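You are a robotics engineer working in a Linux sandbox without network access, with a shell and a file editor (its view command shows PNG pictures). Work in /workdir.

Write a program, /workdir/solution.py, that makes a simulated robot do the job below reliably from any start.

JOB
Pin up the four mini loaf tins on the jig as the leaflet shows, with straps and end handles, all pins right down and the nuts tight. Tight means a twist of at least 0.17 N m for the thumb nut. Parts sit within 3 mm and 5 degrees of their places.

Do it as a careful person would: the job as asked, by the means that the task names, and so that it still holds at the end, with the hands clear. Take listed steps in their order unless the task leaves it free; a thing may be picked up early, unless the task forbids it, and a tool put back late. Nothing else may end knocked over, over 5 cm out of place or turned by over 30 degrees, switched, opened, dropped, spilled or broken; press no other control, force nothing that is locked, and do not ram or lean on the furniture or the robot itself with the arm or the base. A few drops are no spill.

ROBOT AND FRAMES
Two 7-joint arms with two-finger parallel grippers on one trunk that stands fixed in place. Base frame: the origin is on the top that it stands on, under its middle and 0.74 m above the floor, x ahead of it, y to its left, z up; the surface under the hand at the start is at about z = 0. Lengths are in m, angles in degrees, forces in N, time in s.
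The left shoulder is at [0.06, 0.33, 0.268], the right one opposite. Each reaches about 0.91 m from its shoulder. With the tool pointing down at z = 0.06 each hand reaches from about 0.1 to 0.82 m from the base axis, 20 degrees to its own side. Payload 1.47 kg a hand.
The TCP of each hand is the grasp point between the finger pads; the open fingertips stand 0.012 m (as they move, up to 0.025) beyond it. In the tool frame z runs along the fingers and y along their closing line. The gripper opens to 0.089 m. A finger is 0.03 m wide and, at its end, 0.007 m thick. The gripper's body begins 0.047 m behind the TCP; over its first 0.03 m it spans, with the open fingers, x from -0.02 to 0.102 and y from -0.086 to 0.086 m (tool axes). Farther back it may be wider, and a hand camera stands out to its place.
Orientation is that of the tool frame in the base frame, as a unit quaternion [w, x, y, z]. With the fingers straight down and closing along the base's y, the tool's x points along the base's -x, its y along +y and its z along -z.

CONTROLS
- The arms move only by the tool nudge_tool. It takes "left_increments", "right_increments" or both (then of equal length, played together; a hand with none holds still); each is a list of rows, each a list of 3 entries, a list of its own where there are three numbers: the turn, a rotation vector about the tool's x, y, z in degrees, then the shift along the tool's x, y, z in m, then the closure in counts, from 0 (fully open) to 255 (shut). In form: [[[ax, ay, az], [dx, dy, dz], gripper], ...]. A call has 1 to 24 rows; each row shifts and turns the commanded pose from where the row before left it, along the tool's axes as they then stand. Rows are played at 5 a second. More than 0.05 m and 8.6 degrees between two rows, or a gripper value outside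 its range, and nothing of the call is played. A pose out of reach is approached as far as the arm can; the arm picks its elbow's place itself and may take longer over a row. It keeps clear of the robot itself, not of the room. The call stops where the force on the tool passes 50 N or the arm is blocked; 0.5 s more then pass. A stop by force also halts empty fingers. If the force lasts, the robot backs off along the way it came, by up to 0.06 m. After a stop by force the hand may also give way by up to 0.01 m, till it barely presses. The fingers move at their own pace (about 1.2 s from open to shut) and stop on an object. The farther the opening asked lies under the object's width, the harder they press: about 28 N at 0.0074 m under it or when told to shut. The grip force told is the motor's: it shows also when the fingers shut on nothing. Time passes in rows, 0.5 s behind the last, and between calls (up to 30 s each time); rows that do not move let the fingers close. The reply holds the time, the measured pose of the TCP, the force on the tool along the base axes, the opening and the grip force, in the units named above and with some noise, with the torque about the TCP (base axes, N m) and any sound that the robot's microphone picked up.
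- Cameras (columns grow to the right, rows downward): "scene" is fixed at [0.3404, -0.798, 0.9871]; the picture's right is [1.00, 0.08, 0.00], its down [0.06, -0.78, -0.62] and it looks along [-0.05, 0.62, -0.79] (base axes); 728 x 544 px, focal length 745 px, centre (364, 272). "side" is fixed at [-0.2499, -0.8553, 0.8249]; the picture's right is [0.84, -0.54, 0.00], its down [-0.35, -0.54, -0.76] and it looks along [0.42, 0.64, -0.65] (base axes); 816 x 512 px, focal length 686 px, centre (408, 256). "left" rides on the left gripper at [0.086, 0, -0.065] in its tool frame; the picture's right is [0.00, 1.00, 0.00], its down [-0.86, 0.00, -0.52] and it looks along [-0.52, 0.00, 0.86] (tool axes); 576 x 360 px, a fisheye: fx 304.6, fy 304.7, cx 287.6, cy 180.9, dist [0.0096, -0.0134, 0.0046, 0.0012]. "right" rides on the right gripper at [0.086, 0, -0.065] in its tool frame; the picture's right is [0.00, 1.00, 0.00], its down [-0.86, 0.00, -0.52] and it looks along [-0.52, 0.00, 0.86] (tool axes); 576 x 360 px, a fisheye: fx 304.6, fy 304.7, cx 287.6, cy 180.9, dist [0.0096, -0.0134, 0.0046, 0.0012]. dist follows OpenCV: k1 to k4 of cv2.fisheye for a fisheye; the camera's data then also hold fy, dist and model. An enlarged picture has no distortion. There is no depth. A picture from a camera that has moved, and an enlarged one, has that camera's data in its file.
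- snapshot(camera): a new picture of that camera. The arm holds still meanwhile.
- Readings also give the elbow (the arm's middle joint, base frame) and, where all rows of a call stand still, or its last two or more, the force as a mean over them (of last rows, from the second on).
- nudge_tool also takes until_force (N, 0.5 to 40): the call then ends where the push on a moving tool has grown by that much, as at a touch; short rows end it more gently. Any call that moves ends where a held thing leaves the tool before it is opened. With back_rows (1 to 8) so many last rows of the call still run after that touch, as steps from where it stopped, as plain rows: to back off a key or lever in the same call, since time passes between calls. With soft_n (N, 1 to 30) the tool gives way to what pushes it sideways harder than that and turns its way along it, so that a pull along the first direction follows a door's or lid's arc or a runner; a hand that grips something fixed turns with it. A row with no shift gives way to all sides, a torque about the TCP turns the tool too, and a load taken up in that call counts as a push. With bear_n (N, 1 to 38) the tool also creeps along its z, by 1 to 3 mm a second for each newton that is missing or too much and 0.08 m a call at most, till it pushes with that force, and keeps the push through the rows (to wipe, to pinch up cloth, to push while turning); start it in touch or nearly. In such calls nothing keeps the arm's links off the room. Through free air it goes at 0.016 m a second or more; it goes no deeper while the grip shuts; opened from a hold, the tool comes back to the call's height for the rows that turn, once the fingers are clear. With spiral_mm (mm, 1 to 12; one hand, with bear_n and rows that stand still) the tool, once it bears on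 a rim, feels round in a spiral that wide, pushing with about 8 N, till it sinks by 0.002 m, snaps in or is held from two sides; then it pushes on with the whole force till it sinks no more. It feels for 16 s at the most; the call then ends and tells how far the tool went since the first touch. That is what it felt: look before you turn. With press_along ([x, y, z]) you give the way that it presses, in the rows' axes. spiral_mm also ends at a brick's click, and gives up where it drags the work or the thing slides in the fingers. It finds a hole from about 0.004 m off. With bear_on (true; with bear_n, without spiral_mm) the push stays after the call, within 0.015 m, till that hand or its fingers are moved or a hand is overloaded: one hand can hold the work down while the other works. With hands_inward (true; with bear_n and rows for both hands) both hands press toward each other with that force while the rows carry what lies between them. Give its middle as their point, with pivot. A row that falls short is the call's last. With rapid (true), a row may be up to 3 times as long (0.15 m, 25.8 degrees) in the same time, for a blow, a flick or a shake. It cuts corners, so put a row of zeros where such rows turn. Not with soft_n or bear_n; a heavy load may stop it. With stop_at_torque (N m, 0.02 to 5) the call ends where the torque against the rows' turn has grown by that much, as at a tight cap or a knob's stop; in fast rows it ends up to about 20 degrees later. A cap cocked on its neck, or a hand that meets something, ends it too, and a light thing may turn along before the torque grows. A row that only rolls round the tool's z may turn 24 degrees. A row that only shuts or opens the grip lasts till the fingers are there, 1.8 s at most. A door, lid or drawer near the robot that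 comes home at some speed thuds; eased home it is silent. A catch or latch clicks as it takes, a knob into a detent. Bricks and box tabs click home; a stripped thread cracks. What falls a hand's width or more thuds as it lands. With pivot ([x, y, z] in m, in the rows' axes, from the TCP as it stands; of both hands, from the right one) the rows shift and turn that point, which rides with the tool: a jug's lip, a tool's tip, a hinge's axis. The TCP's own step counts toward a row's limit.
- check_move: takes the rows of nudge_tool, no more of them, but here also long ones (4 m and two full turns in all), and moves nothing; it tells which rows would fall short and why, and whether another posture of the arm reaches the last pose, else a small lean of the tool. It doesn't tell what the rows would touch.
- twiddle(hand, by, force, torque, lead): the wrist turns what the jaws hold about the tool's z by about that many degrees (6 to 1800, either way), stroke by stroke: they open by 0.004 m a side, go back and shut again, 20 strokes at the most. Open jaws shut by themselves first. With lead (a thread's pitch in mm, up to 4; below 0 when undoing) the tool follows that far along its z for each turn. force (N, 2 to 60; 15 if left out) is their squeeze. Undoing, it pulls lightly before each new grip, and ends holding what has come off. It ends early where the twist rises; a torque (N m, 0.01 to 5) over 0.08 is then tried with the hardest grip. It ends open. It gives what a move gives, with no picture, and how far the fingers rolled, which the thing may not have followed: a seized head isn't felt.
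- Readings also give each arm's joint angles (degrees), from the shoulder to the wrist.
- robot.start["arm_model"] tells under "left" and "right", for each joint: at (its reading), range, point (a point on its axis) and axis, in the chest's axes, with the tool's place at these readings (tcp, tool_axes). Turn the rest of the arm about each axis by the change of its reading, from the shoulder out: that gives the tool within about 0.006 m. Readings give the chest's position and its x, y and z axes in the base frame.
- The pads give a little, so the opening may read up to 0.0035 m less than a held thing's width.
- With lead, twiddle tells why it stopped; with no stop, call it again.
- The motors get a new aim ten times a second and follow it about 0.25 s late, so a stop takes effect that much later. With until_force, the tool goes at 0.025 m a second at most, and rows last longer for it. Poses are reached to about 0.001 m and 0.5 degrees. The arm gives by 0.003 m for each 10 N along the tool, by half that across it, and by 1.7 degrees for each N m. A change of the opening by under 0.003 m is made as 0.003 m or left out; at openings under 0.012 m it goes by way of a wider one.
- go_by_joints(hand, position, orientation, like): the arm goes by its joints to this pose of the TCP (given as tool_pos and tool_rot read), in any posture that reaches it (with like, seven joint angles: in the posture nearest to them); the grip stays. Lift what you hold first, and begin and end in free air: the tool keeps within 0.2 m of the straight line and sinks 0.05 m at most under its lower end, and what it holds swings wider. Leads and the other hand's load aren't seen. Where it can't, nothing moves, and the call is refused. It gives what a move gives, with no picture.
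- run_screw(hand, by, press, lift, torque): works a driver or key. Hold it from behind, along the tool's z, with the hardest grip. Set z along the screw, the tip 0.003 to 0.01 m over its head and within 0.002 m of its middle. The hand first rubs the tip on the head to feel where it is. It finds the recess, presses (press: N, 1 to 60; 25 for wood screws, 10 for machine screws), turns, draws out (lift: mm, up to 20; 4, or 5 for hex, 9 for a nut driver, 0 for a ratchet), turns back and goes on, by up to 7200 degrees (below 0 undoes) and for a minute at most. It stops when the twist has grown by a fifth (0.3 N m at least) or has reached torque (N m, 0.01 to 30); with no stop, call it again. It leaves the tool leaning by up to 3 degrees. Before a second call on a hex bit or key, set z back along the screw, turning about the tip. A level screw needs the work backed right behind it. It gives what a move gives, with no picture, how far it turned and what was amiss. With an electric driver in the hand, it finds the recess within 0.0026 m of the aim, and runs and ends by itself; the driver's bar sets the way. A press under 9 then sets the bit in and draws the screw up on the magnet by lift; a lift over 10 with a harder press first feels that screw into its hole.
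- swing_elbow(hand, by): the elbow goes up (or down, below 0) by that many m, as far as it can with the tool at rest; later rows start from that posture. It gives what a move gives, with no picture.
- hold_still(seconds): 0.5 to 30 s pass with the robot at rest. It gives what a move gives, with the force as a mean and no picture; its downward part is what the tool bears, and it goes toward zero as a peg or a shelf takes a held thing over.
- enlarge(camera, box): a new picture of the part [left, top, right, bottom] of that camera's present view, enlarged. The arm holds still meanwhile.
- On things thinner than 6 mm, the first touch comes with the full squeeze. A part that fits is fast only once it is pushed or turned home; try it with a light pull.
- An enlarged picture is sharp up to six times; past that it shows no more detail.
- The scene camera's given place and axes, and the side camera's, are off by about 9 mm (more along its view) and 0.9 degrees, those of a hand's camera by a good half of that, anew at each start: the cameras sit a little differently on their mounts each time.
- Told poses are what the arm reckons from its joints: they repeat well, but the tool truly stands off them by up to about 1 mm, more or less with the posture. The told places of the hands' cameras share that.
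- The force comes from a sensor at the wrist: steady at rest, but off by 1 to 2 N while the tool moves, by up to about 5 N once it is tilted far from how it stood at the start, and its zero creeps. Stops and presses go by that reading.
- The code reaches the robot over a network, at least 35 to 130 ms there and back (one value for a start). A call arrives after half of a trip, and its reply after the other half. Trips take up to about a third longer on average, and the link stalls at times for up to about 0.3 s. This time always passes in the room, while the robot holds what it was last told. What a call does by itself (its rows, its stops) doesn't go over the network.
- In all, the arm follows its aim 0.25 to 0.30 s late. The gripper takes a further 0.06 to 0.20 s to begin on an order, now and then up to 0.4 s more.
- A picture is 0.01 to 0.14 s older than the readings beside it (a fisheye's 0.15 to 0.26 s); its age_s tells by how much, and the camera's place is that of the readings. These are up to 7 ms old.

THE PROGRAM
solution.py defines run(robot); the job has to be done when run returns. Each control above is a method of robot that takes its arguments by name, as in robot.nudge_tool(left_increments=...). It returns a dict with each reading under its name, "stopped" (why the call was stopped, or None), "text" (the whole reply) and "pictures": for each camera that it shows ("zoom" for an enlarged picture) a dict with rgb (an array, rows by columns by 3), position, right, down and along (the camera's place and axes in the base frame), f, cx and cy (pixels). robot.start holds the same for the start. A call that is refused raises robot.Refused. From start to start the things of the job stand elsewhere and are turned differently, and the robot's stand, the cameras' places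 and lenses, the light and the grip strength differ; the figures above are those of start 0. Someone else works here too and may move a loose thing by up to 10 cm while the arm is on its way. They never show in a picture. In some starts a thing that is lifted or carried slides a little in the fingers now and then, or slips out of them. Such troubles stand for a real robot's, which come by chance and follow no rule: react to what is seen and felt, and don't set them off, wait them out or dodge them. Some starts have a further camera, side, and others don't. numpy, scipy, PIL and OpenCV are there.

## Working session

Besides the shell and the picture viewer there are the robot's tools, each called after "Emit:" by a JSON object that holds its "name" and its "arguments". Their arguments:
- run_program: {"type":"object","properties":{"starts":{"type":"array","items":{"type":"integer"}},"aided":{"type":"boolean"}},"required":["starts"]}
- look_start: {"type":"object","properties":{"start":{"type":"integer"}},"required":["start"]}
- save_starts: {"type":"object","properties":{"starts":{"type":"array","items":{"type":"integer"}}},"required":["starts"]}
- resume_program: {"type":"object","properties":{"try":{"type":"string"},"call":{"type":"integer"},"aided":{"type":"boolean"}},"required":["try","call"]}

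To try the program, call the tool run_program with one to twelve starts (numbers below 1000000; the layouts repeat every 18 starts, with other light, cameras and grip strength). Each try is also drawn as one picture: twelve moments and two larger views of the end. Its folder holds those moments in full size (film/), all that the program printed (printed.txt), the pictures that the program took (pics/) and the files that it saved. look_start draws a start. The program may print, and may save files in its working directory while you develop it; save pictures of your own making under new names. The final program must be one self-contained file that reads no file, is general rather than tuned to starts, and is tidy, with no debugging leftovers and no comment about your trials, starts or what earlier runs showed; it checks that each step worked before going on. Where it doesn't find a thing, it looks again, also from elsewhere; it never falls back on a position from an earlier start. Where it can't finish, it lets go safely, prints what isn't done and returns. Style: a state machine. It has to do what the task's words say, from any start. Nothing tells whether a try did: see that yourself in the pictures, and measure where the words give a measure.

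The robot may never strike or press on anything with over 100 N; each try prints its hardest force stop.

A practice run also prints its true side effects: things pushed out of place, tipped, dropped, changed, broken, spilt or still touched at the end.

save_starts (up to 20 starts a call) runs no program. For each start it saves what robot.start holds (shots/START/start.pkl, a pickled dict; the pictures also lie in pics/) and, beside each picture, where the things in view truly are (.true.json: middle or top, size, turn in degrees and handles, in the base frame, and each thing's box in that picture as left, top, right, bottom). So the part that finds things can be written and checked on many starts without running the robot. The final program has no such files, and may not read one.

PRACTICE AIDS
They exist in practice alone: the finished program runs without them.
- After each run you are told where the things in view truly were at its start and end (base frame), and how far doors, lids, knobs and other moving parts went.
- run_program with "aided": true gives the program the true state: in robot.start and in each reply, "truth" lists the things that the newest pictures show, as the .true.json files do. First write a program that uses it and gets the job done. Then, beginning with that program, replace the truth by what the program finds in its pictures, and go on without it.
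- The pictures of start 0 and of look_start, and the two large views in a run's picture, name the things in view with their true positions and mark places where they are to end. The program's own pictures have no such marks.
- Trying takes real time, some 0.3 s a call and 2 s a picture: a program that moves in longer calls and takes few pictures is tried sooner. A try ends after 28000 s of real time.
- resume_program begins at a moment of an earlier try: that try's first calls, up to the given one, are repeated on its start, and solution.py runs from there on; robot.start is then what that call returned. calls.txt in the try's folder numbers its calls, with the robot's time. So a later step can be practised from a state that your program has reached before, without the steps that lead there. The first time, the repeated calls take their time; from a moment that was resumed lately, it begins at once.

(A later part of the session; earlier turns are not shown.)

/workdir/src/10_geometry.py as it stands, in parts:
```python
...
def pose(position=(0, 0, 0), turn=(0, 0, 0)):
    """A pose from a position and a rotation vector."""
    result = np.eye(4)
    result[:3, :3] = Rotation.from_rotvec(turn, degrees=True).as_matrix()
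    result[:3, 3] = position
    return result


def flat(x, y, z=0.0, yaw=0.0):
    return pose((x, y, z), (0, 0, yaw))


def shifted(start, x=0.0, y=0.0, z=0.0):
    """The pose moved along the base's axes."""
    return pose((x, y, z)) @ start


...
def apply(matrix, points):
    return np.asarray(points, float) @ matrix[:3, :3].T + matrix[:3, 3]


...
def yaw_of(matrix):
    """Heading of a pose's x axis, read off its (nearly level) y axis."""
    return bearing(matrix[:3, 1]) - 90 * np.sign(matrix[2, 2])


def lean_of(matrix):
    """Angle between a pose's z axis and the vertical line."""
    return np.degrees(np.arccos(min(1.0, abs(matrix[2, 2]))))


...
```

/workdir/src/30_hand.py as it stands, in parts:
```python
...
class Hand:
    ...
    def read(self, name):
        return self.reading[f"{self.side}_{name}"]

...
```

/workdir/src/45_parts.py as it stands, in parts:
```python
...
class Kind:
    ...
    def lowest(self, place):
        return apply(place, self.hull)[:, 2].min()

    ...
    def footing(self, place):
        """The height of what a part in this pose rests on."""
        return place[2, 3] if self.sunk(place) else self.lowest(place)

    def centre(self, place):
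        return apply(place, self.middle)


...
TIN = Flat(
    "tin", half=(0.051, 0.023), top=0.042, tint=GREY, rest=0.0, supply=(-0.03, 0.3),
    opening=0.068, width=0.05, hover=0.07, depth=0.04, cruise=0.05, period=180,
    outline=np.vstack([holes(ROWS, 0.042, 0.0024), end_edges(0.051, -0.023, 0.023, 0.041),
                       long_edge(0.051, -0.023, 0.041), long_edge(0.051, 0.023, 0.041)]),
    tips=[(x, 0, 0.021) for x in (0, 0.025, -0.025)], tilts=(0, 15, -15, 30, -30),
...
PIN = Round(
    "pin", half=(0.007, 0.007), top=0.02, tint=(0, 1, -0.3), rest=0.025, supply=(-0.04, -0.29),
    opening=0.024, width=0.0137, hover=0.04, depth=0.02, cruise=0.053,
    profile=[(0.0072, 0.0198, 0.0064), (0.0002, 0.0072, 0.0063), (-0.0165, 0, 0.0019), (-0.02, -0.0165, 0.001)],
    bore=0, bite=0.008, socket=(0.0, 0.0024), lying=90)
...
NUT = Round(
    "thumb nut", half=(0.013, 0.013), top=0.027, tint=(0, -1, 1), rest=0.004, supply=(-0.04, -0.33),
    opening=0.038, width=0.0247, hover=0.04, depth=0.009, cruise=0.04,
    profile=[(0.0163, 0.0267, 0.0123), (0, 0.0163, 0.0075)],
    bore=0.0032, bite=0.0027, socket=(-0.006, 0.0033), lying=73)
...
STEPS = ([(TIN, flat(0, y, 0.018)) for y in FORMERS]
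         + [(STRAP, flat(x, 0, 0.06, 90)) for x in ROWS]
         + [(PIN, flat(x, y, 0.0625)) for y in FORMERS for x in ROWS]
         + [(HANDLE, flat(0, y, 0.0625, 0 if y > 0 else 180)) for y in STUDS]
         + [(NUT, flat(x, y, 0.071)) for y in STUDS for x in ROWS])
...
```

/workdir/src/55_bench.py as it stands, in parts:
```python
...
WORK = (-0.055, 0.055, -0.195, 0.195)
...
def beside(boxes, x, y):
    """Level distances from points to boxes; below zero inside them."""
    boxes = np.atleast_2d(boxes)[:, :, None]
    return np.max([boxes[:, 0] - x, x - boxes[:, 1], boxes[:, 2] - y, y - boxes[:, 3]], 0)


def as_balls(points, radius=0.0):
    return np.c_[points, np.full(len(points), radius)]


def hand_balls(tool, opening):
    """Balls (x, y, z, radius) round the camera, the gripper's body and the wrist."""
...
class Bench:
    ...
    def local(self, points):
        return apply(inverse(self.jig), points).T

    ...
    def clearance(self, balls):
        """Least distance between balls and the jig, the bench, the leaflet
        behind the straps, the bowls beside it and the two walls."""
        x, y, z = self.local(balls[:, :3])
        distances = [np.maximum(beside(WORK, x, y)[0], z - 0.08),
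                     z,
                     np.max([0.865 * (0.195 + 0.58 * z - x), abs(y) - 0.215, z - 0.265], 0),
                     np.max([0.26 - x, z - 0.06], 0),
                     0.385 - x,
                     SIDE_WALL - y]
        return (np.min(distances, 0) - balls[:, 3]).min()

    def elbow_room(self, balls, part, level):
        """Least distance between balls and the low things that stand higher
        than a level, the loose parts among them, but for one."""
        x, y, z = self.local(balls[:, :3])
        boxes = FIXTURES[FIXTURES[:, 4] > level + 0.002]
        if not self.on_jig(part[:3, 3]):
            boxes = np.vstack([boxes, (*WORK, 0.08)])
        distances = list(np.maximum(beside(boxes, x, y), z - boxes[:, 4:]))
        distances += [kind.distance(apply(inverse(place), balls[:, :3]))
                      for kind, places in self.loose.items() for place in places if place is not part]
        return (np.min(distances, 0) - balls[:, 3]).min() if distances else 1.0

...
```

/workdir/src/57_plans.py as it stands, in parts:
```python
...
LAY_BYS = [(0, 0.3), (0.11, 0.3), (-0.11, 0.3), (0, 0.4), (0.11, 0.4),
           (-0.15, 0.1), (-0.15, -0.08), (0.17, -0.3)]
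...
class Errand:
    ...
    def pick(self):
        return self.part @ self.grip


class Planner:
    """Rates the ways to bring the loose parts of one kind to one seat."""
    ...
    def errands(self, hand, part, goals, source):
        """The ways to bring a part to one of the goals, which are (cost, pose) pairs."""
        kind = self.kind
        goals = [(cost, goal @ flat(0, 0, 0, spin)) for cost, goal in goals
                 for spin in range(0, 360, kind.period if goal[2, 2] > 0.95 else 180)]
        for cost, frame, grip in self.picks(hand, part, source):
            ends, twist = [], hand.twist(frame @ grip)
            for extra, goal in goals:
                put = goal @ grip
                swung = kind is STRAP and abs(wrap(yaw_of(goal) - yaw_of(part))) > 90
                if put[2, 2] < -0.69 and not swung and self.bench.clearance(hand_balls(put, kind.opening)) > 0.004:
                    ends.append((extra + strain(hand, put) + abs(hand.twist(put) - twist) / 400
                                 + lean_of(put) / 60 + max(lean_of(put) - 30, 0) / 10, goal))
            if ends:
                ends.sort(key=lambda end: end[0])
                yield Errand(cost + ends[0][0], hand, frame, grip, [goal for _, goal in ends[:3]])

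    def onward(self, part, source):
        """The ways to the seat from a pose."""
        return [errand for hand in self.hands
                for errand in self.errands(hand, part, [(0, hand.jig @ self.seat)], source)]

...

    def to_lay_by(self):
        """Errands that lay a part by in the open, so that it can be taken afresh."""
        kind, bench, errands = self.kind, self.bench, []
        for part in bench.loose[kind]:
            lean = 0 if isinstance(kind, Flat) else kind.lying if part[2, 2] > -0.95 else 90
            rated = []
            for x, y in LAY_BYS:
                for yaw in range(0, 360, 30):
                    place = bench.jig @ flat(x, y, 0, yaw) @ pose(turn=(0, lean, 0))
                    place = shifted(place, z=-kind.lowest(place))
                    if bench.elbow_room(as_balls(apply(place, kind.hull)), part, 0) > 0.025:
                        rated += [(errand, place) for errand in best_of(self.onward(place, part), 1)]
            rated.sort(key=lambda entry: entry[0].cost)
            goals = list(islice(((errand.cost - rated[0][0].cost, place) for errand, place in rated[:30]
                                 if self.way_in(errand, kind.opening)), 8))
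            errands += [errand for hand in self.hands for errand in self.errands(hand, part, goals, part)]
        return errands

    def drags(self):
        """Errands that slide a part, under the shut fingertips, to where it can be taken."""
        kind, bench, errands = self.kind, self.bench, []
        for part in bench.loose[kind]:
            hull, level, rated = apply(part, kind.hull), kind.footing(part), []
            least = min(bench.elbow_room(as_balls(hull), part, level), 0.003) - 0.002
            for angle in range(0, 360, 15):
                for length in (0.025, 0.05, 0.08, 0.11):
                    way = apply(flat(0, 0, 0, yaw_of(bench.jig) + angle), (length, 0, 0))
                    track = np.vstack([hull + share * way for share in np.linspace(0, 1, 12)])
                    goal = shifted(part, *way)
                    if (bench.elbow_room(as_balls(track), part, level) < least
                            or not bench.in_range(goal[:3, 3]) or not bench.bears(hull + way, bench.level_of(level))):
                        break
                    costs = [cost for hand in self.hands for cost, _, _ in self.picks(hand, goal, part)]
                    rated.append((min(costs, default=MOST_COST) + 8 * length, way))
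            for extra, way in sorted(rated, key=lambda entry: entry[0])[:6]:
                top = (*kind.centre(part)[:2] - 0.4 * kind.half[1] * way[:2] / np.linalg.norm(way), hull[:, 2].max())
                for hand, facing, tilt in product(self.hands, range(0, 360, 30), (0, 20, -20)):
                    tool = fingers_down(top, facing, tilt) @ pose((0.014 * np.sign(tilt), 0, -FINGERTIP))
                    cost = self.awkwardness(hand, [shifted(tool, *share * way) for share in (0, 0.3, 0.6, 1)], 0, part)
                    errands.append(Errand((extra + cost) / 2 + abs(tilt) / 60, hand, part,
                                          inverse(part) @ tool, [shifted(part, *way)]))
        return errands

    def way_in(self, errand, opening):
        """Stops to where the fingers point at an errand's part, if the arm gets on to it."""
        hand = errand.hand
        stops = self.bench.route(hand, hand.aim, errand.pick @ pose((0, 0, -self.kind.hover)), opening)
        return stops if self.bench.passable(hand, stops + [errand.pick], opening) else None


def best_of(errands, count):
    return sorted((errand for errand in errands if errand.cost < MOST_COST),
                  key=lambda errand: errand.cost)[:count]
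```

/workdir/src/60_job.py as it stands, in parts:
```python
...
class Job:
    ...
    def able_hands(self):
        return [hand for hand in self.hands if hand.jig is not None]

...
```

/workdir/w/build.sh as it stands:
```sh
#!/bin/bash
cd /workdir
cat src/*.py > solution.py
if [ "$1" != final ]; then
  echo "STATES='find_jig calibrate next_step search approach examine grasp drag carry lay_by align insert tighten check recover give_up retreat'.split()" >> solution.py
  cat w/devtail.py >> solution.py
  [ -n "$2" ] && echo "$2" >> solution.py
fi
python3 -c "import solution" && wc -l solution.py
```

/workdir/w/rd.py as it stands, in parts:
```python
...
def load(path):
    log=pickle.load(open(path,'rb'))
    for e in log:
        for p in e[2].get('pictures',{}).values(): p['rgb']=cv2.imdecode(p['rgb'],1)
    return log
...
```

```bash
cd /workdir; cat > w/t16.py <<'EOF'
exec(open('/workdir/w/lib.py').read())
import time
class Fake:
    class Refused(Exception): pass
    def __init__(s,start): s.start=start
    def check_move(s,**k): return {'text':''}
def setup(r):
    L=load('/workdir/runs/%s/log.pkl'%r); cal=pickle.load(open('/workdir/runs/%s/cal.pkl'%r,'rb'))
    job=Job(Fake(L[0][2]))
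    for h in job.hands: h.mount,h.jig=cal[h.side]
    job.bench.jig=job.able_hands()[0].jig
    return job
def show(job,name,E,t):
    b=job.bench
    print('  ',name,'%.1fs'%(time.time()-t),len(E),'|'.join(' %s c%.1f f%.0f l%.0f -> %s f%.0f l%.0f '%(e.hand.side[0],e.cost,yaw_of(e.pick),lean_of(e.pick)*np.sign(e.pick[2,0]),np.round(b.local(e.goals[0][:3,3])[:2],2),yaw_of(e.goals[0]@e.grip),lean_of(e.goals[0]@e.grip)*np.sign((e.goals[0]@e.grip)[2,0])) for e in best_of(E,2)))
def test(job,kind,x,y,level,yaw,lean,seat,which='sld'):
    b=job.bench; p=b.jig@flat(x,y,0,yaw)@pose(turn=(0,lean,0)); p=shifted(p,z=level-kind.footing(p)); p=shifted(p,*(apply(b.jig,(x,y,0))-kind.centre(p))[:2])
    b.loose[kind]=[p]; P=Planner(b,job.able_hands(),kind,STEPS[seat][1]); print(kind.name,x,y,level,'yaw',yaw,'lean',lean)
    for c,f in (('s',P.to_seat),('l',P.to_lay_by),('d',P.drags)):
        if c in which: t=time.time(); show(job,f.__name__,f(),t)
    b.loose[kind]=[]
if __name__=='__main__':
  for r in ('014_start2','014_start8'):
    job=setup(r); print('=====',r,job.bench.jig[:2,3])
    test(job,PIN,-0.03,-0.26,0.025,0,0,8,'s')
    for yaw in (0,90,180,270): test(job,PIN,-0.11,-0.1,0,yaw,90,8,'sl' if yaw<100 else 's')
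    test(job,PIN,0,-0.23,0,0,90,8)
    test(job,PIN,0,-0.22,0,90,90,8)
    test(job,PIN,-0.1,-0.1,0,0,180,8,'sl')
    test(job,NUT,0.1,-0.3,0,30,73,17,'sl')
    test(job,NUT,0.1,-0.3,0,30,180,17,'sl')
    if r=='014_start2': test(job,TIN,0.094-0.3,0.236-0.05,0,20,0,0)
EOF
OMP_NUM_THREADS=1 python3 w/t16.py
```

```text
===== 014_start2 [0.3003 0.0497]
pin -0.03 -0.26 0.025 yaw 0 lean 0
   to_seat 0.1s 44  l c0.9 f-45 l0 -> [-0.03 -0.04] f-45 l0 | l c0.9 f270 l0 -> [-0.03 -0.04] f-90 l0 
pin -0.11 -0.1 0 yaw 0 lean 90
   to_seat 0.0s 0 
   to_lay_by 2.5s 16  r c0.5 f180 l-0 -> [ 0.17 -0.3 ] f90 l-0 | r c0.8 f180 l-0 -> [ 0.17 -0.3 ] f90 l-0 
pin -0.11 -0.1 0 yaw 90 lean 90
   to_seat 0.0s 0 
   to_lay_by 2.1s 0 
pin -0.11 -0.1 0 yaw 180 lean 90
   to_seat 0.0s 4  r c3.0 f0 l55 -> [-0.03 -0.04] f135 l-35 | l c3.0 f0 l55 -> [-0.03 -0.04] f225 l-35 
pin -0.11 -0.1 0 yaw 270 lean 90
   to_seat 0.0s 0 
pin 0 -0.23 0 yaw 0 lean 90
   to_seat 0.0s 0 
   to_lay_by 2.5s 0 
   drags 0.5s 432  l c1.4 f270 l-20 -> [ 0.1  -0.23] f270 l-20 | r c1.4 f90 l20 -> [ 0.1  -0.23] f90 l20 
pin 0 -0.22 0 yaw 90 lean 90
   to_seat 0.0s 0 
   to_lay_by 1.7s 4  l c1.4 f-90 l-0 -> [0.  0.4] f30 l0 | r c1.6 f-90 l-0 -> [-0.15  0.1 ] f90 l0 
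   drags 1.0s 432  l c1.0 f-30 l0 -> [-0.03 -0.23] f-30 l0 | r c1.0 f0 l0 -> [ 0.02 -0.23] f0 l0 
pin -0.1 -0.1 0 yaw 0 lean 180
   to_seat 0.1s 0 
   to_lay_by 1.7s 0 
thumb nut 0.1 -0.3 0 yaw 30 lean 73
   to_seat 0.0s 2  l c3.5 f210 l35 -> [ 0.03 -0.18] f225 l-38 | r c4.8 f210 l35 -> [ 0.03 -0.18] f-45 l-38 
   to_lay_by 1.7s 26  r c0.4 f30 l-0 -> [-0.15  0.1 ] f180 l-0 | r c0.5 f30 l-0 -> [-0.15  0.1 ] f180 l-0 
thumb nut 0.1 -0.3 0 yaw 30 lean 180
   to_seat 0.1s 0 
   to_lay_by 1.4s 0 
tin -0.206 0.186 0 yaw 20 lean 0
   to_seat 0.0s 56  r c2.7 f20 l0 -> [-0.   -0.12] f-0 l0 | r c3.2 f200 l0 -> [-0.   -0.12] f180 l0 
   to_lay_by 3.6s 60  r c1.3 f20 l0 -> [ 0.17 -0.3 ] f-30 l0 | r c1.7 f200 l0 -> [ 0.17 -0.3 ] f-30 l0 
   drags 2.2s 432  r c1.0 f90 l0 -> [-0.19  0.11] f90 l0 | r c1.0 f60 l0 -> [-0.19  0.11] f60 l0 
===== 014_start8 [0.3    0.4504]
pin -0.03 -0.26 0.025 yaw 0 lean 0
   to_seat 0.0s 22  l c1.4 f-45 l-15 -> [-0.03 -0.04] f0 l-15 | l c1.4 f0 l-15 -> [-0.03 -0.04] f45 l-15 
pin -0.11 -0.1 0 yaw 0 lean 90
   to_seat 0.0s 0 
   to_lay_by 0.8s 8  l c4.8 f180 l15 -> [ 0.17 -0.3 ] f60 l15 | l c5.2 f180 l0 -> [ 0.17 -0.3 ] f60 l0 
pin -0.11 -0.1 0 yaw 90 lean 90
   to_seat 0.0s 0 
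   to_lay_by 1.0s 0 
pin -0.11 -0.1 0 yaw 180 lean 90
   to_seat 0.0s 2 
pin -0.11 -0.1 0 yaw 270 lean 90
   to_seat 0.0s 0 
pin 0 -0.23 0 yaw 0 lean 90
   to_seat 0.0s 0 
   to_lay_by 1.1s 0 
   drags 0.2s 216  l c1.4 f270 l-20 -> [ 0.1  -0.23] f270 l-20 | l c1.5 f90 l20 -> [ 0.1  -0.23] f90 l20 
pin 0 -0.22 0 yaw 90 lean 90
   to_seat 0.0s 0 
   to_lay_by 0.8s 2  l c1.3 f-90 l0 -> [0.  0.4] f30 l0 | l c4.0 f90 l35 -> [0.  0.4] f180 l35 
   drags 0.3s 216  l c1.0 f-30 l-0 -> [ 0.02 -0.23] f-30 l-0 | l c1.0 f0 l-0 -> [ 0.02 -0.23] f0 l-0 
pin -0.1 -0.1 0 yaw 0 lean 180
   to_seat 0.0s 0 
   to_lay_by 0.8s 0 
thumb nut 0.1 -0.3 0 yaw 30 lean 73
   to_seat 0.0s 1  l c3.7 f210 l35 -> [ 0.03 -0.18] f-90 l-38 
   to_lay_by 0.8s 13  l c0.3 f30 l-0 -> [-0.11  0.3 ] f180 l-0 | l c0.4 f210 l0 -> [-0.11  0.3 ] f0 l0 
thumb nut 0.1 -0.3 0 yaw 30 lean 180
   to_seat 0.0s 0 
   to_lay_by 1.0s 0 
```

```bash
cd /workdir; python3 - <<'EOF'
p='src/57_plans.py'; s=open(p).read()
s=s.replace('''                if put[2, 2] < -0.69 and not swung and self.bench.clearance(hand_balls(put, kind.opening)) > 0.004:''',
'''                if (put[2, 2] < 0 and lean_of(put) < (46 if kind is PIN else 31) and not swung
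                        and self.bench.clearance(hand_balls(put, kind.opening)) > 0.004):''')
old=s[s.index("    def to_lay_by"):s.index("    def drags")]
new='''    def to_lay_by(self):
        """Errands that lay a part by in the open, so that it can be taken afresh.
        One that stands on its head is leant over until it topples."""
        kind, bench, errands = self.kind, self.bench, []
        lying = 0 if isinstance(kind, Flat) else kind.lying
        for part in bench.loose[kind]:
            rated = []
            for (x, y), yaw in product(LAY_BYS, range(0, 360, 30)):
                place, release = (bench.jig @ flat(x, y, 0, yaw) @ kind.on_table(lean)
                                  for lean in (lying, 110 if part[2, 2] < -0.95 else lying))
                if bench.elbow_room(as_balls(apply(place, kind.hull)), part, 0) > 0.025:
                    rated += [(errand, release) for errand in best_of(self.onward(place, part), 1)]
            rated.sort(key=lambda entry: entry[0].cost)
            goals = list(islice(((errand.cost - rated[0][0].cost, release) for errand, release in rated[:30]
                                 if self.way_in(errand, kind.opening)), 8))
            errands += [errand for hand in self.hands for errand in self.errands(hand, part, goals, part)]
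        return errands

'''
s=s.replace(old,new)
open(p,'w').write(s)
p='src/45_parts.py'; s=open(p).read()
s=s.replace('''    def centre(self, place):''','''    def on_table(self, lean):
        attitude = pose(turn=(0, lean, 0))
        return shifted(attitude, z=-self.lowest(attitude))

    def centre(self, place):''')
open(p,'w').write(s)
p='src/55_bench.py'; s=open(p).read()
s=s.replace('''        distances = [np.maximum(beside(WORK, x, y)[0], z - 0.08),
''','''        over_work = np.array([beside(WORK, x, y)[0], z - 0.08])
        distances = [np.hypot(*np.maximum(over_work, 0)) + np.minimum(over_work.max(0), 0),
''')
open(p,'w').write(s)
EOF
OMP_NUM_THREADS=1 python3 w/t16.py | grep -A2 "180$\|90 lean 90\|73$"; w/build.sh dev
```

```text
pin -0.11 -0.1 0 yaw 90 lean 90
   to_seat 0.0s 0 
   to_lay_by 1.6s 0 
--
pin 0 -0.22 0 yaw 90 lean 90
   to_seat 0.0s 0 
   to_lay_by 2.5s 4  l c1.4 f-90 l-0 -> [0.  0.4] f30 l0 | r c1.6 f-90 l-0 -> [-0.15  0.1 ] f90 l0 
--
pin -0.1 -0.1 0 yaw 0 lean 180
   to_seat 0.1s 0 
   to_lay_by 2.4s 12  r c1.7 f-0 l55 -> [-0.15  0.1 ] f90 l-15 | r c2.0 f-0 l45 -> [ 0.17 -0.3 ] f90 l-25 
thumb nut 0.1 -0.3 0 yaw 30 lean 73
   to_seat 0.0s 0 
   to_lay_by 2.3s 20  r c0.4 f30 l-0 -> [-0.15  0.1 ] f180 l-0 | r c0.5 f30 l-0 -> [-0.15  0.1 ] f180 l-0 
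thumb nut 0.1 -0.3 0 yaw 30 lean 180
   to_seat 0.0s 0 
   to_lay_by 2.2s 14  r c1.6 f90 l55 -> [-0.15  0.1 ] f90 l-15 | l c2.0 f-0 l45 -> [0.  0.4] f30 l-25 
--
pin -0.11 -0.1 0 yaw 90 lean 90
   to_seat 0.0s 0 
   to_lay_by 0.8s 0 
--
pin 0 -0.22 0 yaw 90 lean 90
   to_seat 0.0s 0 
   to_lay_by 0.8s 2  l c1.3 f-90 l0 -> [0.  0.4] f30 l0 | l c4.0 f90 l35 -> [0.  0.4] f180 l35 
--
pin -0.1 -0.1 0 yaw 0 lean 180
   to_seat 0.0s 0 
   to_lay_by 0.9s 6  l c6.2 f-45 l45 -> [-0.11  0.3 ] f30 l-25 | l c6.4 f-45 l55 -> [0.  0.4] f30 l-15 
thumb nut 0.1 -0.3 0 yaw 30 lean 73
   to_seat 0.0s 0 
   to_lay_by 0.9s 10  l c0.3 f30 l-0 -> [-0.11  0.3 ] f180 l-0 | l c0.4 f210 l0 -> [-0.11  0.3 ] f0 l0 
thumb nut 0.1 -0.3 0 yaw 30 lean 180
   to_seat 0.0s 0 
   to_lay_by 0.8s 8  l c1.7 f45 l55 -> [0.  0.4] f30 l-15 | l c1.7 f45 l45 -> [-0.11  0.3 ] f30 l-25 
1869 solution.py
```

```bash
cd /workdir; python3 - <<'EOF'
p='src/55_bench.py'; s=open(p).read()
s=s.replace('''def as_balls(''','''def off(boxes, x, y, z):
    """Distances from points to boxes that stand on the bench; below zero inside them."""
    apart = np.array([beside(boxes, x, y), z - np.atleast_2d(boxes)[:, 4:]])
    return np.hypot(*np.maximum(apart, 0)) + np.minimum(apart.max(0), 0)


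def as_balls(''')
s=s.replace('''        over_work = np.array([beside(WORK, x, y)[0], z - 0.08])
        distances = [np.hypot(*np.maximum(over_work, 0)) + np.minimum(over_work.max(0), 0),
''','''        distances = [off((*WORK, 0.08), x, y, z)[0],
''')
s=s.replace("list(np.maximum(beside(boxes, x, y), z - boxes[:, 4:]))","list(off(boxes, x, y, z))")
open(p,'w').write(s)
EOF
OMP_NUM_THREADS=1 python3 w/t16.py | grep -A2 "0.11 -0.1 0 yaw 90 lean 90"; w/build.sh dev
```

```text
pin -0.11 -0.1 0 yaw 90 lean 90
   to_seat 0.0s 0 
   to_lay_by 1.5s 20  l c1.2 f-90 l-0 -> [0.  0.4] f60 l0 | r c1.3 f90 l0 -> [ 0.17 -0.3 ] f-90 l0 
--
pin -0.11 -0.1 0 yaw 90 lean 90
   to_seat 0.0s 0 
   to_lay_by 0.8s 10  l c5.1 f-90 l0 -> [0.11 0.4 ] f60 l0 | l c5.2 f90 l-0 -> [ 0.17 -0.3 ] f240 l-0 
1874 solution.py
```

Emit:
{"name": "run_program", "arguments": {"starts": [1,2,6,7,11,12,13,15]}}

```text
start 1: the program ran to its end; ended at 3224 s after 6858 calls; force stops 0; side effects: pressed on wallx- with the arm or base; picture: runs/015_start1/film.png
truly, at the start (base frame, m): mini loaf tin middle [0.094, 0.236, 0.021], turned 98.0 degrees; mini loaf tin middle [0.25, 0.453, 0.021], turned 32.0 degrees; mini loaf tin middle [0.381, 0.308, 0.021], turned -80.0 degrees; mini loaf tin middle [0.459, 0.402, 0.021], turned -82.0 degrees; flat strap middle [0.418, 0.05, 0.015], turned -90.0 degrees; flat strap middle [0.466, 0.05, 0.015], turned -90.0 degrees; tack pin middle [0.195, -0.205, 0.025], turned -90.0 degrees; tack pin middle [0.195, -0.25, 0.025], turned -90.0 degrees; tack pin middle [0.238, -0.205, 0.025], turned -90.0 degrees; tack pin middle [0.238, -0.25, 0.025], turned -90.0 degrees; tack pin middle [0.281, -0.205, 0.025], turned -90.0 degrees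; tack pin middle [0.281, -0.25, 0.025], turned -90.0 degrees; tack pin middle [0.324, -0.205, 0.025], turned -90.0 degrees; tack pin middle [0.324, -0.25, 0.025], turned -90.0 degrees; end handle middle [0.478, -0.229, 0.009], turned -82.0 degrees; end handle middle [0.415, -0.327, 0.009], turned -101.0 degrees
truly, at the end (base frame, m): mini loaf tin middle [0.094, 0.236, 0.021], turned 98.0 degrees; mini loaf tin middle [0.299, 0.09, 0.039], turned -90.0 degrees; mini loaf tin middle [0.3, -0.067, 0.039], turned -90.0 degrees; mini loaf tin middle [0.3, 0.011, 0.039], turned -90.0 degrees; flat strap middle [0.418, 0.05, 0.015], turned -90.0 degrees; flat strap middle [0.466, 0.05, 0.015], turned -90.0 degrees; tack pin middle [0.195, -0.205, 0.025], turned -90.0 degrees; tack pin middle [0.195, -0.25, 0.025], turned -90.0 degrees; tack pin middle [0.238, -0.205, 0.025], turned -90.0 degrees; tack pin middle [0.238, -0.25, 0.025], turned -90.0 degrees; tack pin middle [0.281, -0.205, 0.025], turned -90.0 degrees; tack pin middle [0.281, -0.25, 0.025], turned -90.0 degrees; tack pin middle [0.324, -0.205, 0.025], turned -90.0 degrees; tack pin middle [0.324, -0.25, 0.025], turned -90.0 degrees; end handle middle [0.478, -0.229, 0.009], turned -82.0 degrees; end handle middle [0.415, -0.327, 0.009], turned -101.0 degrees
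1903.5 #3879 recover !!!!!!!! the left arm did not get there (stopped in row 3 (left hand): the arm was blocked (forearm on something outside); the commanded pose is now the measured one)
1972.9 #4046 recover !!!!!!!! the tin was no longer where it had been seen
3117.2 #6656 recover !!!!!!!! the tin was no longer where it had been seen
3190.9 #6824 recover !!!!!!!! the tin was no longer where it had been seen
3194.2 #6825 recover !!!!!!!! the left arm did not get there (stopped in row 3 (left hand): the arm was blocked (forearm on something outside); the commanded pose is now the measured one)
3215.0 #6854 give_up !!!!!!!! the tin was no longer where it had been seen
Stopped because the tin was no longer where it had been seen. Not done: 1 x tin, 2 x strap, 8 x pin, 2 x end handle, 4 x thumb nut
END t 3224.1

start 2: the program ran to its end; ended at 447 s after 397 calls; force stops 0; side effects: none; picture: runs/015_start2/film.png
truly, at the start (base frame, m): mini loaf tin middle [0.138, 0.209, 0.021], turned 155.0 degrees; mini loaf tin middle [0.24, 0.46, 0.021], turned 104.0 degrees; mini loaf tin middle [0.403, 0.305, 0.021], turned -114.0 degrees; mini loaf tin middle [0.414, 0.451, 0.021], turned -95.0 degrees; flat strap middle [0.418, 0.05, 0.015], turned -90.0 degrees; flat strap middle [0.466, 0.05, 0.015], turned -90.0 degrees; tack pin middle [0.195, -0.205, 0.025], turned -90.0 degrees; tack pin middle [0.195, -0.25, 0.025], turned -90.0 degrees; tack pin middle [0.238, -0.205, 0.025], turned -90.0 degrees; tack pin middle [0.238, -0.25, 0.025], turned -90.0 degrees; tack pin middle [0.281, -0.205, 0.025], turned -90.0 degrees; tack pin middle [0.281, -0.25, 0.025], turned -90.0 degrees; tack pin middle [0.324, -0.205, 0.025], turned -90.0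 degrees; tack pin middle [0.324, -0.25, 0.025], turned -90.0 degrees; end handle middle [0.43, -0.183, 0.009], turned -105.0 degrees; end handle middle [0.487, -0.288, 0.009], turned -102.0 degrees
truly, at the end (base frame, m): mini loaf tin middle [0.299, 0.09, 0.039], turned 90.0 degrees; mini loaf tin middle [0.299, 0.167, 0.039], turned 90.0 degrees; mini loaf tin middle [0.299, -0.067, 0.039], turned -90.0 degrees; mini loaf tin middle [0.299, 0.011, 0.039], turned -90.0 degrees; flat strap middle [0.269, 0.049, 0.061], turned -90.0 degrees; flat strap middle [0.332, 0.049, 0.061], turned -90.0 degrees; tack pin middle [0.195, -0.205, 0.025], turned -90.0 degrees; tack pin middle [0.195, -0.25, 0.025], turned -90.0 degrees; tack pin middle [0.238, -0.205, 0.025], turned -90.0 degrees; tack pin middle [0.238, -0.25, 0.025], turned -90.0 degrees; tack pin middle [0.28, -0.205, 0.025], turned -98.0 degrees; tack pin middle [0.281, -0.25, 0.025], turned -90.0 degrees; tack pin middle [0.324, -0.205, 0.025], turned -90.0 degrees; tack pin middle [0.324, -0.25, 0.025], turned -90.0 degrees; end handle middle [0.43, -0.183, 0.009], turned -105.0 degrees; end handle middle [0.487, -0.288, 0.009], turned -102.0 degrees
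 387.0 #347 recover !!!!!!!! the pin was not made out between the fingers
 396.7 #353 recover !!!!!!!! the pin had to be gripped afresh
 423.7 #378 recover !!!!!!!! the pin was not made out between the fingers
 427.6 #383 recover !!!!!!!! the pin was not made out between the fingers
 431.5 #388 recover !!!!!!!! the pin was not made out between the fingers
 439.8 #394 give_up !!!!!!!! the pin had to be gripped afresh
Stopped because the pin had to be gripped afresh. Not done: 8 x pin, 2 x end handle, 4 x thumb nut
END t 447.4

start 6: the program ran to its end; ended at 747 s after 744 calls; force stops 0; side effects: none; picture: runs/015_start6/film.png
truly, at the start (base frame, m): mini loaf tin middle [0.165, 0.496, 0.021], turned -89.0 degrees; mini loaf tin middle [0.099, 0.616, 0.021], turned 91.0 degrees; mini loaf tin middle [0.36, 0.532, 0.021], turned -65.0 degrees; mini loaf tin middle [0.29, 0.657, 0.021], turned 128.0 degrees; flat strap middle [0.414, 0.252, 0.015], turned -90.0 degrees; flat strap middle [0.466, 0.25, 0.015], turned -90.0 degrees; tack pin middle [0.195, -0.005, 0.025], turned -90.0 degrees; tack pin middle [0.195, -0.05, 0.025], turned -90.0 degrees; tack pin middle [0.238, -0.005, 0.025], turned -90.0 degrees; tack pin middle [0.238, -0.05, 0.025], turned -90.0 degrees; tack pin middle [0.281, -0.005, 0.025], turned -90.0 degrees; tack pin middle [0.281, -0.05, 0.025], turned -90.0 degrees; tack pin middle [0.324, -0.005, 0.025], turned -90.0 degrees; tack pin middle [0.324, -0.05, 0.025], turned -90.0 degrees; end handle middle [0.489, -0.017, 0.009], turned -98.0 degrees; end handle middle [0.45, -0.115, 0.009], turned -104.0 degrees
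truly, at the end (base frame, m): mini loaf tin middle [0.299, 0.289, 0.039], turned -90.0 degrees; mini loaf tin middle [0.3, 0.367, 0.039], turned 90.0 degrees; mini loaf tin middle [0.3, 0.132, 0.039], turned -90.0 degrees; mini loaf tin middle [0.3, 0.211, 0.039], turned 90.0 degrees; flat strap middle [0.267, 0.25, 0.061], turned -90.0 degrees; flat strap middle [0.429, 0.253, 0.015], turned -84.0 degrees; tack pin middle [0.195, -0.005, 0.025], turned -90.0 degrees; tack pin middle [0.195, -0.05, 0.025], turned -90.0 degrees; tack pin middle [0.238, -0.005, 0.025], turned -90.0 degrees; tack pin middle [0.238, -0.05, 0.025], turned -90.0 degrees; tack pin middle [0.281, -0.005, 0.025], turned -90.0 degrees; tack pin middle [0.281, -0.05, 0.025], turned -90.0 degrees; tack pin middle [0.324, -0.005, 0.025], turned -90.0 degrees; tack pin middle [0.324, -0.05, 0.025], turned -90.0 degrees; end handle middle [0.489, -0.017, 0.009], turned -98.0 degrees; end handle middle [0.45, -0.115, 0.009], turned -104.0 degrees
 587.1 #572 recover !!!!!!!! the fingers did not close on the strap
 615.7 #601 recover !!!!!!!! the fingers did not close on the strap
 645.1 #634 recover !!!!!!!! the fingers did not close on the strap
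 675.6 #666 recover !!!!!!!! the fingers did not close on the strap
 709.8 #704 recover !!!!!!!! the fingers did not close on the strap
 740.0 #741 give_up !!!!!!!! the fingers did not close on the strap
Stopped because the fingers did not close on the strap. Not done: 1 x strap, 8 x pin, 2 x end handle, 4 x thumb nut
END t 746.8

start 7: the program ran to its end; ended at 690 s after 591 calls; force stops 0; side effects: none; picture: runs/015_start7/film.png
truly, at the start (base frame, m): mini loaf tin middle [0.132, 0.665, 0.021], turned 164.0 degrees; mini loaf tin middle [0.166, 0.842, 0.021], turned 109.0 degrees; mini loaf tin middle [0.348, 0.735, 0.021], turned -68.0 degrees; mini loaf tin middle [0.399, 0.869, 0.021], turned 99.0 degrees; flat strap middle [0.418, 0.45, 0.015], turned -90.0 degrees; flat strap middle [0.466, 0.45, 0.015], turned -90.0 degrees; tack pin middle [0.195, 0.195, 0.025], turned -90.0 degrees; tack pin middle [0.195, 0.15, 0.025], turned -90.0 degrees; tack pin middle [0.238, 0.195, 0.025], turned -90.0 degrees; tack pin middle [0.238, 0.15, 0.025], turned -90.0 degrees; tack pin middle [0.281, 0.195, 0.025], turned -90.0 degrees; tack pin middle [0.281, 0.15, 0.025], turned -90.0 degrees; tack pin middle [0.324, 0.195, 0.025], turned -90.0 degrees; tack pin middle [0.324, 0.15, 0.025], turned -90.0 degrees; end handle middle [0.43, 0.164, 0.009], turned -95.0 degrees; end handle middle [0.47, 0.073, 0.009], turned -68.0 degrees
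truly, at the end (base frame, m): mini loaf tin middle [0.299, 0.333, 0.039], turned 90.0 degrees; mini loaf tin middle [0.299, 0.49, 0.039], turned 90.0 degrees; mini loaf tin middle [0.3, 0.411, 0.039], turned -90.0 degrees; mini loaf tin middle [0.299, 0.568, 0.039], turned 90.0 degrees; flat strap middle [0.395, 0.45, 0.008], turned -90.0 degrees; flat strap middle [0.269, 0.45, 0.061], turned -90.0 degrees; tack pin middle [0.195, 0.195, 0.025], turned -90.0 degrees; tack pin middle [0.195, 0.15, 0.025], turned -90.0 degrees; tack pin middle [0.238, 0.195, 0.025], turned -90.0 degrees; tack pin middle [0.238, 0.15, 0.025], turned -90.0 degrees; tack pin middle [0.281, 0.195, 0.025], turned -90.0 degrees; tack pin middle [0.281, 0.15, 0.025], turned -90.0 degrees; tack pin middle [0.324, 0.195, 0.025], turned -90.0 degrees; tack pin middle [0.324, 0.15, 0.025], turned -90.0 degrees; end handle middle [0.43, 0.164, 0.009], turned -95.0 degrees; end handle middle [0.47, 0.073, 0.009], turned -68.0 degrees
 166.4 #111 recover !!!!!!!! the fingers did not close on the strap
 654.3 #571 recover !!!!!!!! row 7 steps farther than a row can; nothing moved
 678.6 #588 give_up !!!!!!!! no strap was found that can be taken
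Stopped because no strap was found that can be taken. Not done: 1 x strap, 8 x pin, 2 x end handle, 4 x thumb nut
END t 689.9

start 11: the program ran to its end; ended at 769 s after 775 calls; force stops 0; side effects: none; picture: runs/015_start11/film.png
truly, at the start (base frame, m): mini loaf tin middle [0.098, 0.213, 0.021], turned 77.0 degrees; mini loaf tin middle [0.223, 0.396, 0.021], turned -107.0 degrees; mini loaf tin middle [0.458, 0.328, 0.021], turned -111.0 degrees; mini loaf tin middle [0.425, 0.484, 0.021], turned -141.0 degrees; flat strap middle [0.416, 0.053, 0.015], turned -91.0 degrees; flat strap middle [0.466, 0.05, 0.015], turned -90.0 degrees; tack pin middle [0.195, -0.205, 0.025], turned -90.0 degrees; tack pin middle [0.195, -0.25, 0.025], turned -90.0 degrees; tack pin middle [0.238, -0.205, 0.025], turned -90.0 degrees; tack pin middle [0.238, -0.25, 0.025], turned -90.0 degrees; tack pin middle [0.281, -0.205, 0.025], turned -90.0 degrees; tack pin middle [0.281, -0.25, 0.025], turned -90.0 degrees; tack pin middle [0.324, -0.205, 0.025], turned -90.0 degrees; tack pin middle [0.324, -0.25, 0.025], turned -90.0 degrees; end handle middle [0.432, -0.227, 0.009], turned -80.0 degrees; end handle middle [0.436, -0.327, 0.009], turned -65.0 degrees
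truly, at the end (base frame, m): mini loaf tin middle [0.301, 0.168, 0.039], turned 90.0 degrees; mini loaf tin middle [0.3, 0.09, 0.039], turned -90.0 degrees; mini loaf tin middle [0.299, -0.066, 0.039], turned -90.0 degrees; mini loaf tin middle [0.299, 0.012, 0.039], turned 90.0 degrees; flat strap middle [0.392, 0.107, 0.001], turned -90.0 degrees; flat strap middle [0.268, 0.051, 0.061], turned -90.0 degrees; tack pin middle [0.195, -0.205, 0.025], turned -90.0 degrees; tack pin middle [0.195, -0.25, 0.025], turned -90.0 degrees; tack pin middle [0.238, -0.205, 0.025], turned -90.0 degrees; tack pin middle [0.238, -0.25, 0.025], turned -90.0 degrees; tack pin middle [0.281, -0.205, 0.025], turned -90.0 degrees; tack pin middle [0.281, -0.25, 0.025], turned -90.0 degrees; tack pin middle [0.324, -0.205, 0.025], turned -90.0 degrees; tack pin middle [0.324, -0.25, 0.025], turned -90.0 degrees; end handle middle [0.432, -0.227, 0.009], turned -80.0 degrees; end handle middle [0.436, -0.327, 0.009], turned -65.0 degrees
 604.1 #590 recover !!!!!!!! the strap lay where it could not be gripped
 634.7 #626 recover !!!!!!!! the strap lay where it could not be gripped
 666.7 #663 recover !!!!!!!! the strap lay where it could not be gripped
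 697.8 #700 recover !!!!!!!! the strap lay where it could not be gripped
 728.9 #737 recover !!!!!!!! the strap lay where it could not be gripped
 759.3 #771 give_up !!!!!!!! the strap lay where it could not be gripped
Stopped because the strap lay where it could not be gripped. Not done: 1 x strap, 8 x pin, 2 x end handle, 4 x thumb nut
END t 768.5

start 12: the program ran to its end; ended at 1166 s after 1276 calls; force stops 2, the hardest at 50 N; side effects: none; picture: runs/015_start12/film.png
truly, at the start (base frame, m): mini loaf tin middle [0.162, 0.504, 0.021], turned -119.0 degrees; mini loaf tin middle [0.087, 0.635, 0.021], turned -44.0 degrees; mini loaf tin middle [0.31, 0.537, 0.021], turned -105.0 degrees; mini loaf tin middle [0.289, 0.719, 0.021], turned -78.0 degrees; flat strap middle [0.418, 0.25, 0.015], turned -90.0 degrees; flat strap middle [0.466, 0.25, 0.015], turned -90.0 degrees; tack pin middle [0.195, -0.005, 0.025], turned -90.0 degrees; tack pin middle [0.195, -0.05, 0.025], turned -90.0 degrees; tack pin middle [0.238, -0.005, 0.025], turned -90.0 degrees; tack pin middle [0.238, -0.05, 0.025], turned -90.0 degrees; tack pin middle [0.281, -0.005, 0.025], turned -90.0 degrees; tack pin middle [0.281, -0.05, 0.025], turned -90.0 degrees; tack pin middle [0.324, -0.005, 0.025], turned -90.0 degrees; tack pin middle [0.324, -0.05, 0.025], turned -90.0 degrees; end handle middle [0.489, -0.028, 0.009], turned -106.0 degrees; end handle middle [0.431, -0.135, 0.009], turned -77.0 degrees
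truly, at the end (base frame, m): mini loaf tin middle [0.299, 0.211, 0.039], turned 90.0 degrees; mini loaf tin middle [0.3, 0.289, 0.039], turned -90.0 degrees; mini loaf tin middle [0.3, 0.132, 0.039], turned -90.0 degrees; mini loaf tin middle [0.301, 0.367, 0.039], turned 90.0 degrees; flat strap middle [0.268, 0.25, 0.061], turned -90.0 degrees; flat strap middle [0.333, 0.25, 0.061], turned -90.0 degrees; tack pin middle [0.195, -0.005, 0.025], turned -90.0 degrees; tack pin middle [0.195, -0.05, 0.025], turned -90.0 degrees; tack pin middle [0.238, -0.005, 0.025], turned -90.0 degrees; tack pin middle [0.238, -0.05, 0.025], turned -90.0 degrees; tack pin middle [0.281, -0.005, 0.025], turned -82.0 degrees; tack pin middle [0.281, -0.05, 0.025], turned -90.0 degrees; tack pin middle [0.324, -0.005, 0.025], turned -90.0 degrees; tack pin middle [0.324, -0.05, 0.025], turned -90.0 degrees; end handle middle [0.489, -0.028, 0.009], turned -106.0 degrees; end handle middle [0.431, -0.135, 0.009], turned -77.0 degrees
1100.1 #1216 recover !!!!!!!! the pin was not made out between the fingers
1109.7 #1222 recover !!!!!!!! the pin had to be gripped afresh
1141.2 #1256 recover !!!!!!!! the pin was not made out between the fingers
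1145.0 #1261 recover !!!!!!!! the pin was not made out between the fingers
1149.0 #1266 recover !!!!!!!! the pin was not made out between the fingers
1158.7 #1272 give_up !!!!!!!! the pin had to be gripped afresh
Stopped because the pin had to be gripped afresh. Not done: 8 x pin, 2 x end handle, 4 x thumb nut
END t 1165.6

start 13: the program ran to its end; ended at 668 s after 635 calls; force stops 1, the hardest at 50 N; side effects: none; picture: runs/015_start13/film.png
truly, at the start (base frame, m): mini loaf tin middle [0.077, 0.626, 0.021], turned -42.0 degrees; mini loaf tin middle [0.247, 0.754, 0.021], turned -76.0 degrees; mini loaf tin middle [0.41, 0.717, 0.021], turned -98.0 degrees; mini loaf tin middle [0.321, 0.86, 0.021], turned -112.0 degrees; flat strap middle [0.418, 0.45, 0.015], turned -90.0 degrees; flat strap middle [0.466, 0.45, 0.015], turned -90.0 degrees; tack pin middle [0.195, 0.195, 0.025], turned -90.0 degrees; tack pin middle [0.195, 0.15, 0.025], turned -90.0 degrees; tack pin middle [0.238, 0.195, 0.025], turned -90.0 degrees; tack pin middle [0.238, 0.15, 0.025], turned -90.0 degrees; tack pin middle [0.281, 0.195, 0.025], turned -90.0 degrees; tack pin middle [0.281, 0.15, 0.025], turned -90.0 degrees; tack pin middle [0.324, 0.195, 0.025], turned -90.0 degrees; tack pin middle [0.324, 0.15, 0.025], turned -90.0 degrees; end handle middle [0.49, 0.182, 0.009], turned -121.0 degrees; end handle middle [0.436, 0.101, 0.009], turned -92.0 degrees
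truly, at the end (base frame, m): mini loaf tin middle [0.301, 0.333, 0.039], turned -90.0 degrees; mini loaf tin middle [0.301, 0.489, 0.039], turned -90.0 degrees; mini loaf tin middle [0.3, 0.411, 0.039], turned -90.0 degrees; mini loaf tin middle [0.301, 0.567, 0.039], turned -90.0 degrees; flat strap middle [0.386, 0.458, 0.001], turned -91.0 degrees; flat strap middle [0.492, 0.486, 0.001], turned -90.0 degrees; tack pin middle [0.195, 0.195, 0.025], turned -90.0 degrees; tack pin middle [0.195, 0.15, 0.025], turned -90.0 degrees; tack pin middle [0.238, 0.195, 0.025], turned -90.0 degrees; tack pin middle [0.238, 0.15, 0.025], turned -90.0 degrees; tack pin middle [0.281, 0.195, 0.025], turned -90.0 degrees; tack pin middle [0.281, 0.15, 0.025], turned -90.0 degrees; tack pin middle [0.324, 0.195, 0.025], turned -90.0 degrees; tack pin middle [0.324, 0.15, 0.025], turned -90.0 degrees; end handle middle [0.49, 0.182, 0.009], turned -121.0 degrees; end handle middle [0.436, 0.101, 0.009], turned -92.0 degrees
 484.5 #432 recover !!!!!!!! the strap lay where it could not be gripped
 519.5 #472 recover !!!!!!!! the strap lay where it could not be gripped
 553.9 #513 recover !!!!!!!! the strap lay where it could not be gripped
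 588.6 #552 recover !!!!!!!! the strap lay where it could not be gripped
 622.8 #590 recover !!!!!!!! the strap lay where it could not be gripped
 659.5 #632 give_up !!!!!!!! the strap lay where it could not be gripped
Stopped because the strap lay where it could not be gripped. Not done: 2 x strap, 8 x pin, 2 x end handle, 4 x thumb nut
END t 667.8

start 15: the program ran to its end; ended at 670 s after 676 calls; force stops 0; side effects: none; picture: runs/015_start15/film.png
truly, at the start (base frame, m): mini loaf tin middle [0.133, 0.703, 0.021], turned -66.0 degrees; mini loaf tin middle [0.214, 0.845, 0.021], turned -77.0 degrees; mini loaf tin middle [0.479, 0.742, 0.021], turned -91.0 degrees; mini loaf tin middle [0.394, 0.895, 0.021], turned -99.0 degrees; flat strap middle [0.418, 0.45, 0.015], turned -90.0 degrees; flat strap middle [0.466, 0.45, 0.015], turned -90.0 degrees; tack pin middle [0.195, 0.195, 0.025], turned -90.0 degrees; tack pin middle [0.195, 0.15, 0.025], turned -90.0 degrees; tack pin middle [0.238, 0.195, 0.025], turned -90.0 degrees; tack pin middle [0.238, 0.15, 0.025], turned -90.0 degrees; tack pin middle [0.281, 0.195, 0.025], turned -90.0 degrees; tack pin middle [0.281, 0.15, 0.025], turned -90.0 degrees; tack pin middle [0.324, 0.195, 0.025], turned -90.0 degrees; tack pin middle [0.324, 0.15, 0.025], turned -90.0 degrees; end handle middle [0.421, 0.211, 0.009], turned -84.0 degrees; end handle middle [0.459, 0.126, 0.009], turned -75.0 degrees
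truly, at the end (base frame, m): mini loaf tin middle [0.299, 0.332, 0.039], turned -90.0 degrees; mini loaf tin middle [0.299, 0.488, 0.039], turned -90.0 degrees; mini loaf tin middle [0.299, 0.411, 0.039], turned -90.0 degrees; mini loaf tin middle [0.299, 0.567, 0.039], turned -90.0 degrees; flat strap middle [0.391, 0.45, 0.001], turned -90.0 degrees; flat strap middle [0.418, 0.471, 0.015], turned -100.0 degrees; tack pin middle [0.195, 0.195, 0.025], turned -90.0 degrees; tack pin middle [0.195, 0.15, 0.025], turned -90.0 degrees; tack pin middle [0.238, 0.195, 0.025], turned -90.0 degrees; tack pin middle [0.238, 0.15, 0.025], turned -90.0 degrees; tack pin middle [0.281, 0.195, 0.025], turned -90.0 degrees; tack pin middle [0.281, 0.15, 0.025], turned -90.0 degrees; tack pin middle [0.324, 0.195, 0.025], turned -90.0 degrees; tack pin middle [0.324, 0.15, 0.025], turned -90.0 degrees; end handle middle [0.421, 0.211, 0.009], turned -84.0 degrees; end handle middle [0.459, 0.126, 0.009], turned -75.0 degrees
 492.2 #439 recover !!!!!!!! the fingers did not close on the strap
 527.4 #478 recover !!!!!!!! the fingers did not close on the strap
 563.8 #531 recover !!!!!!!! the fingers did not close on the strap
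 597.4 #583 recover !!!!!!!! the fingers did not close on the strap
 634.2 #637 recover !!!!!!!! the strap lay where it could not be gripped
 663.5 #673 give_up !!!!!!!! the fingers did not close on the strap
Stopped because the fingers did not close on the strap. Not done: 2 x strap, 8 x pin, 2 x end handle, 4 x thumb nut
END t 669.9
```

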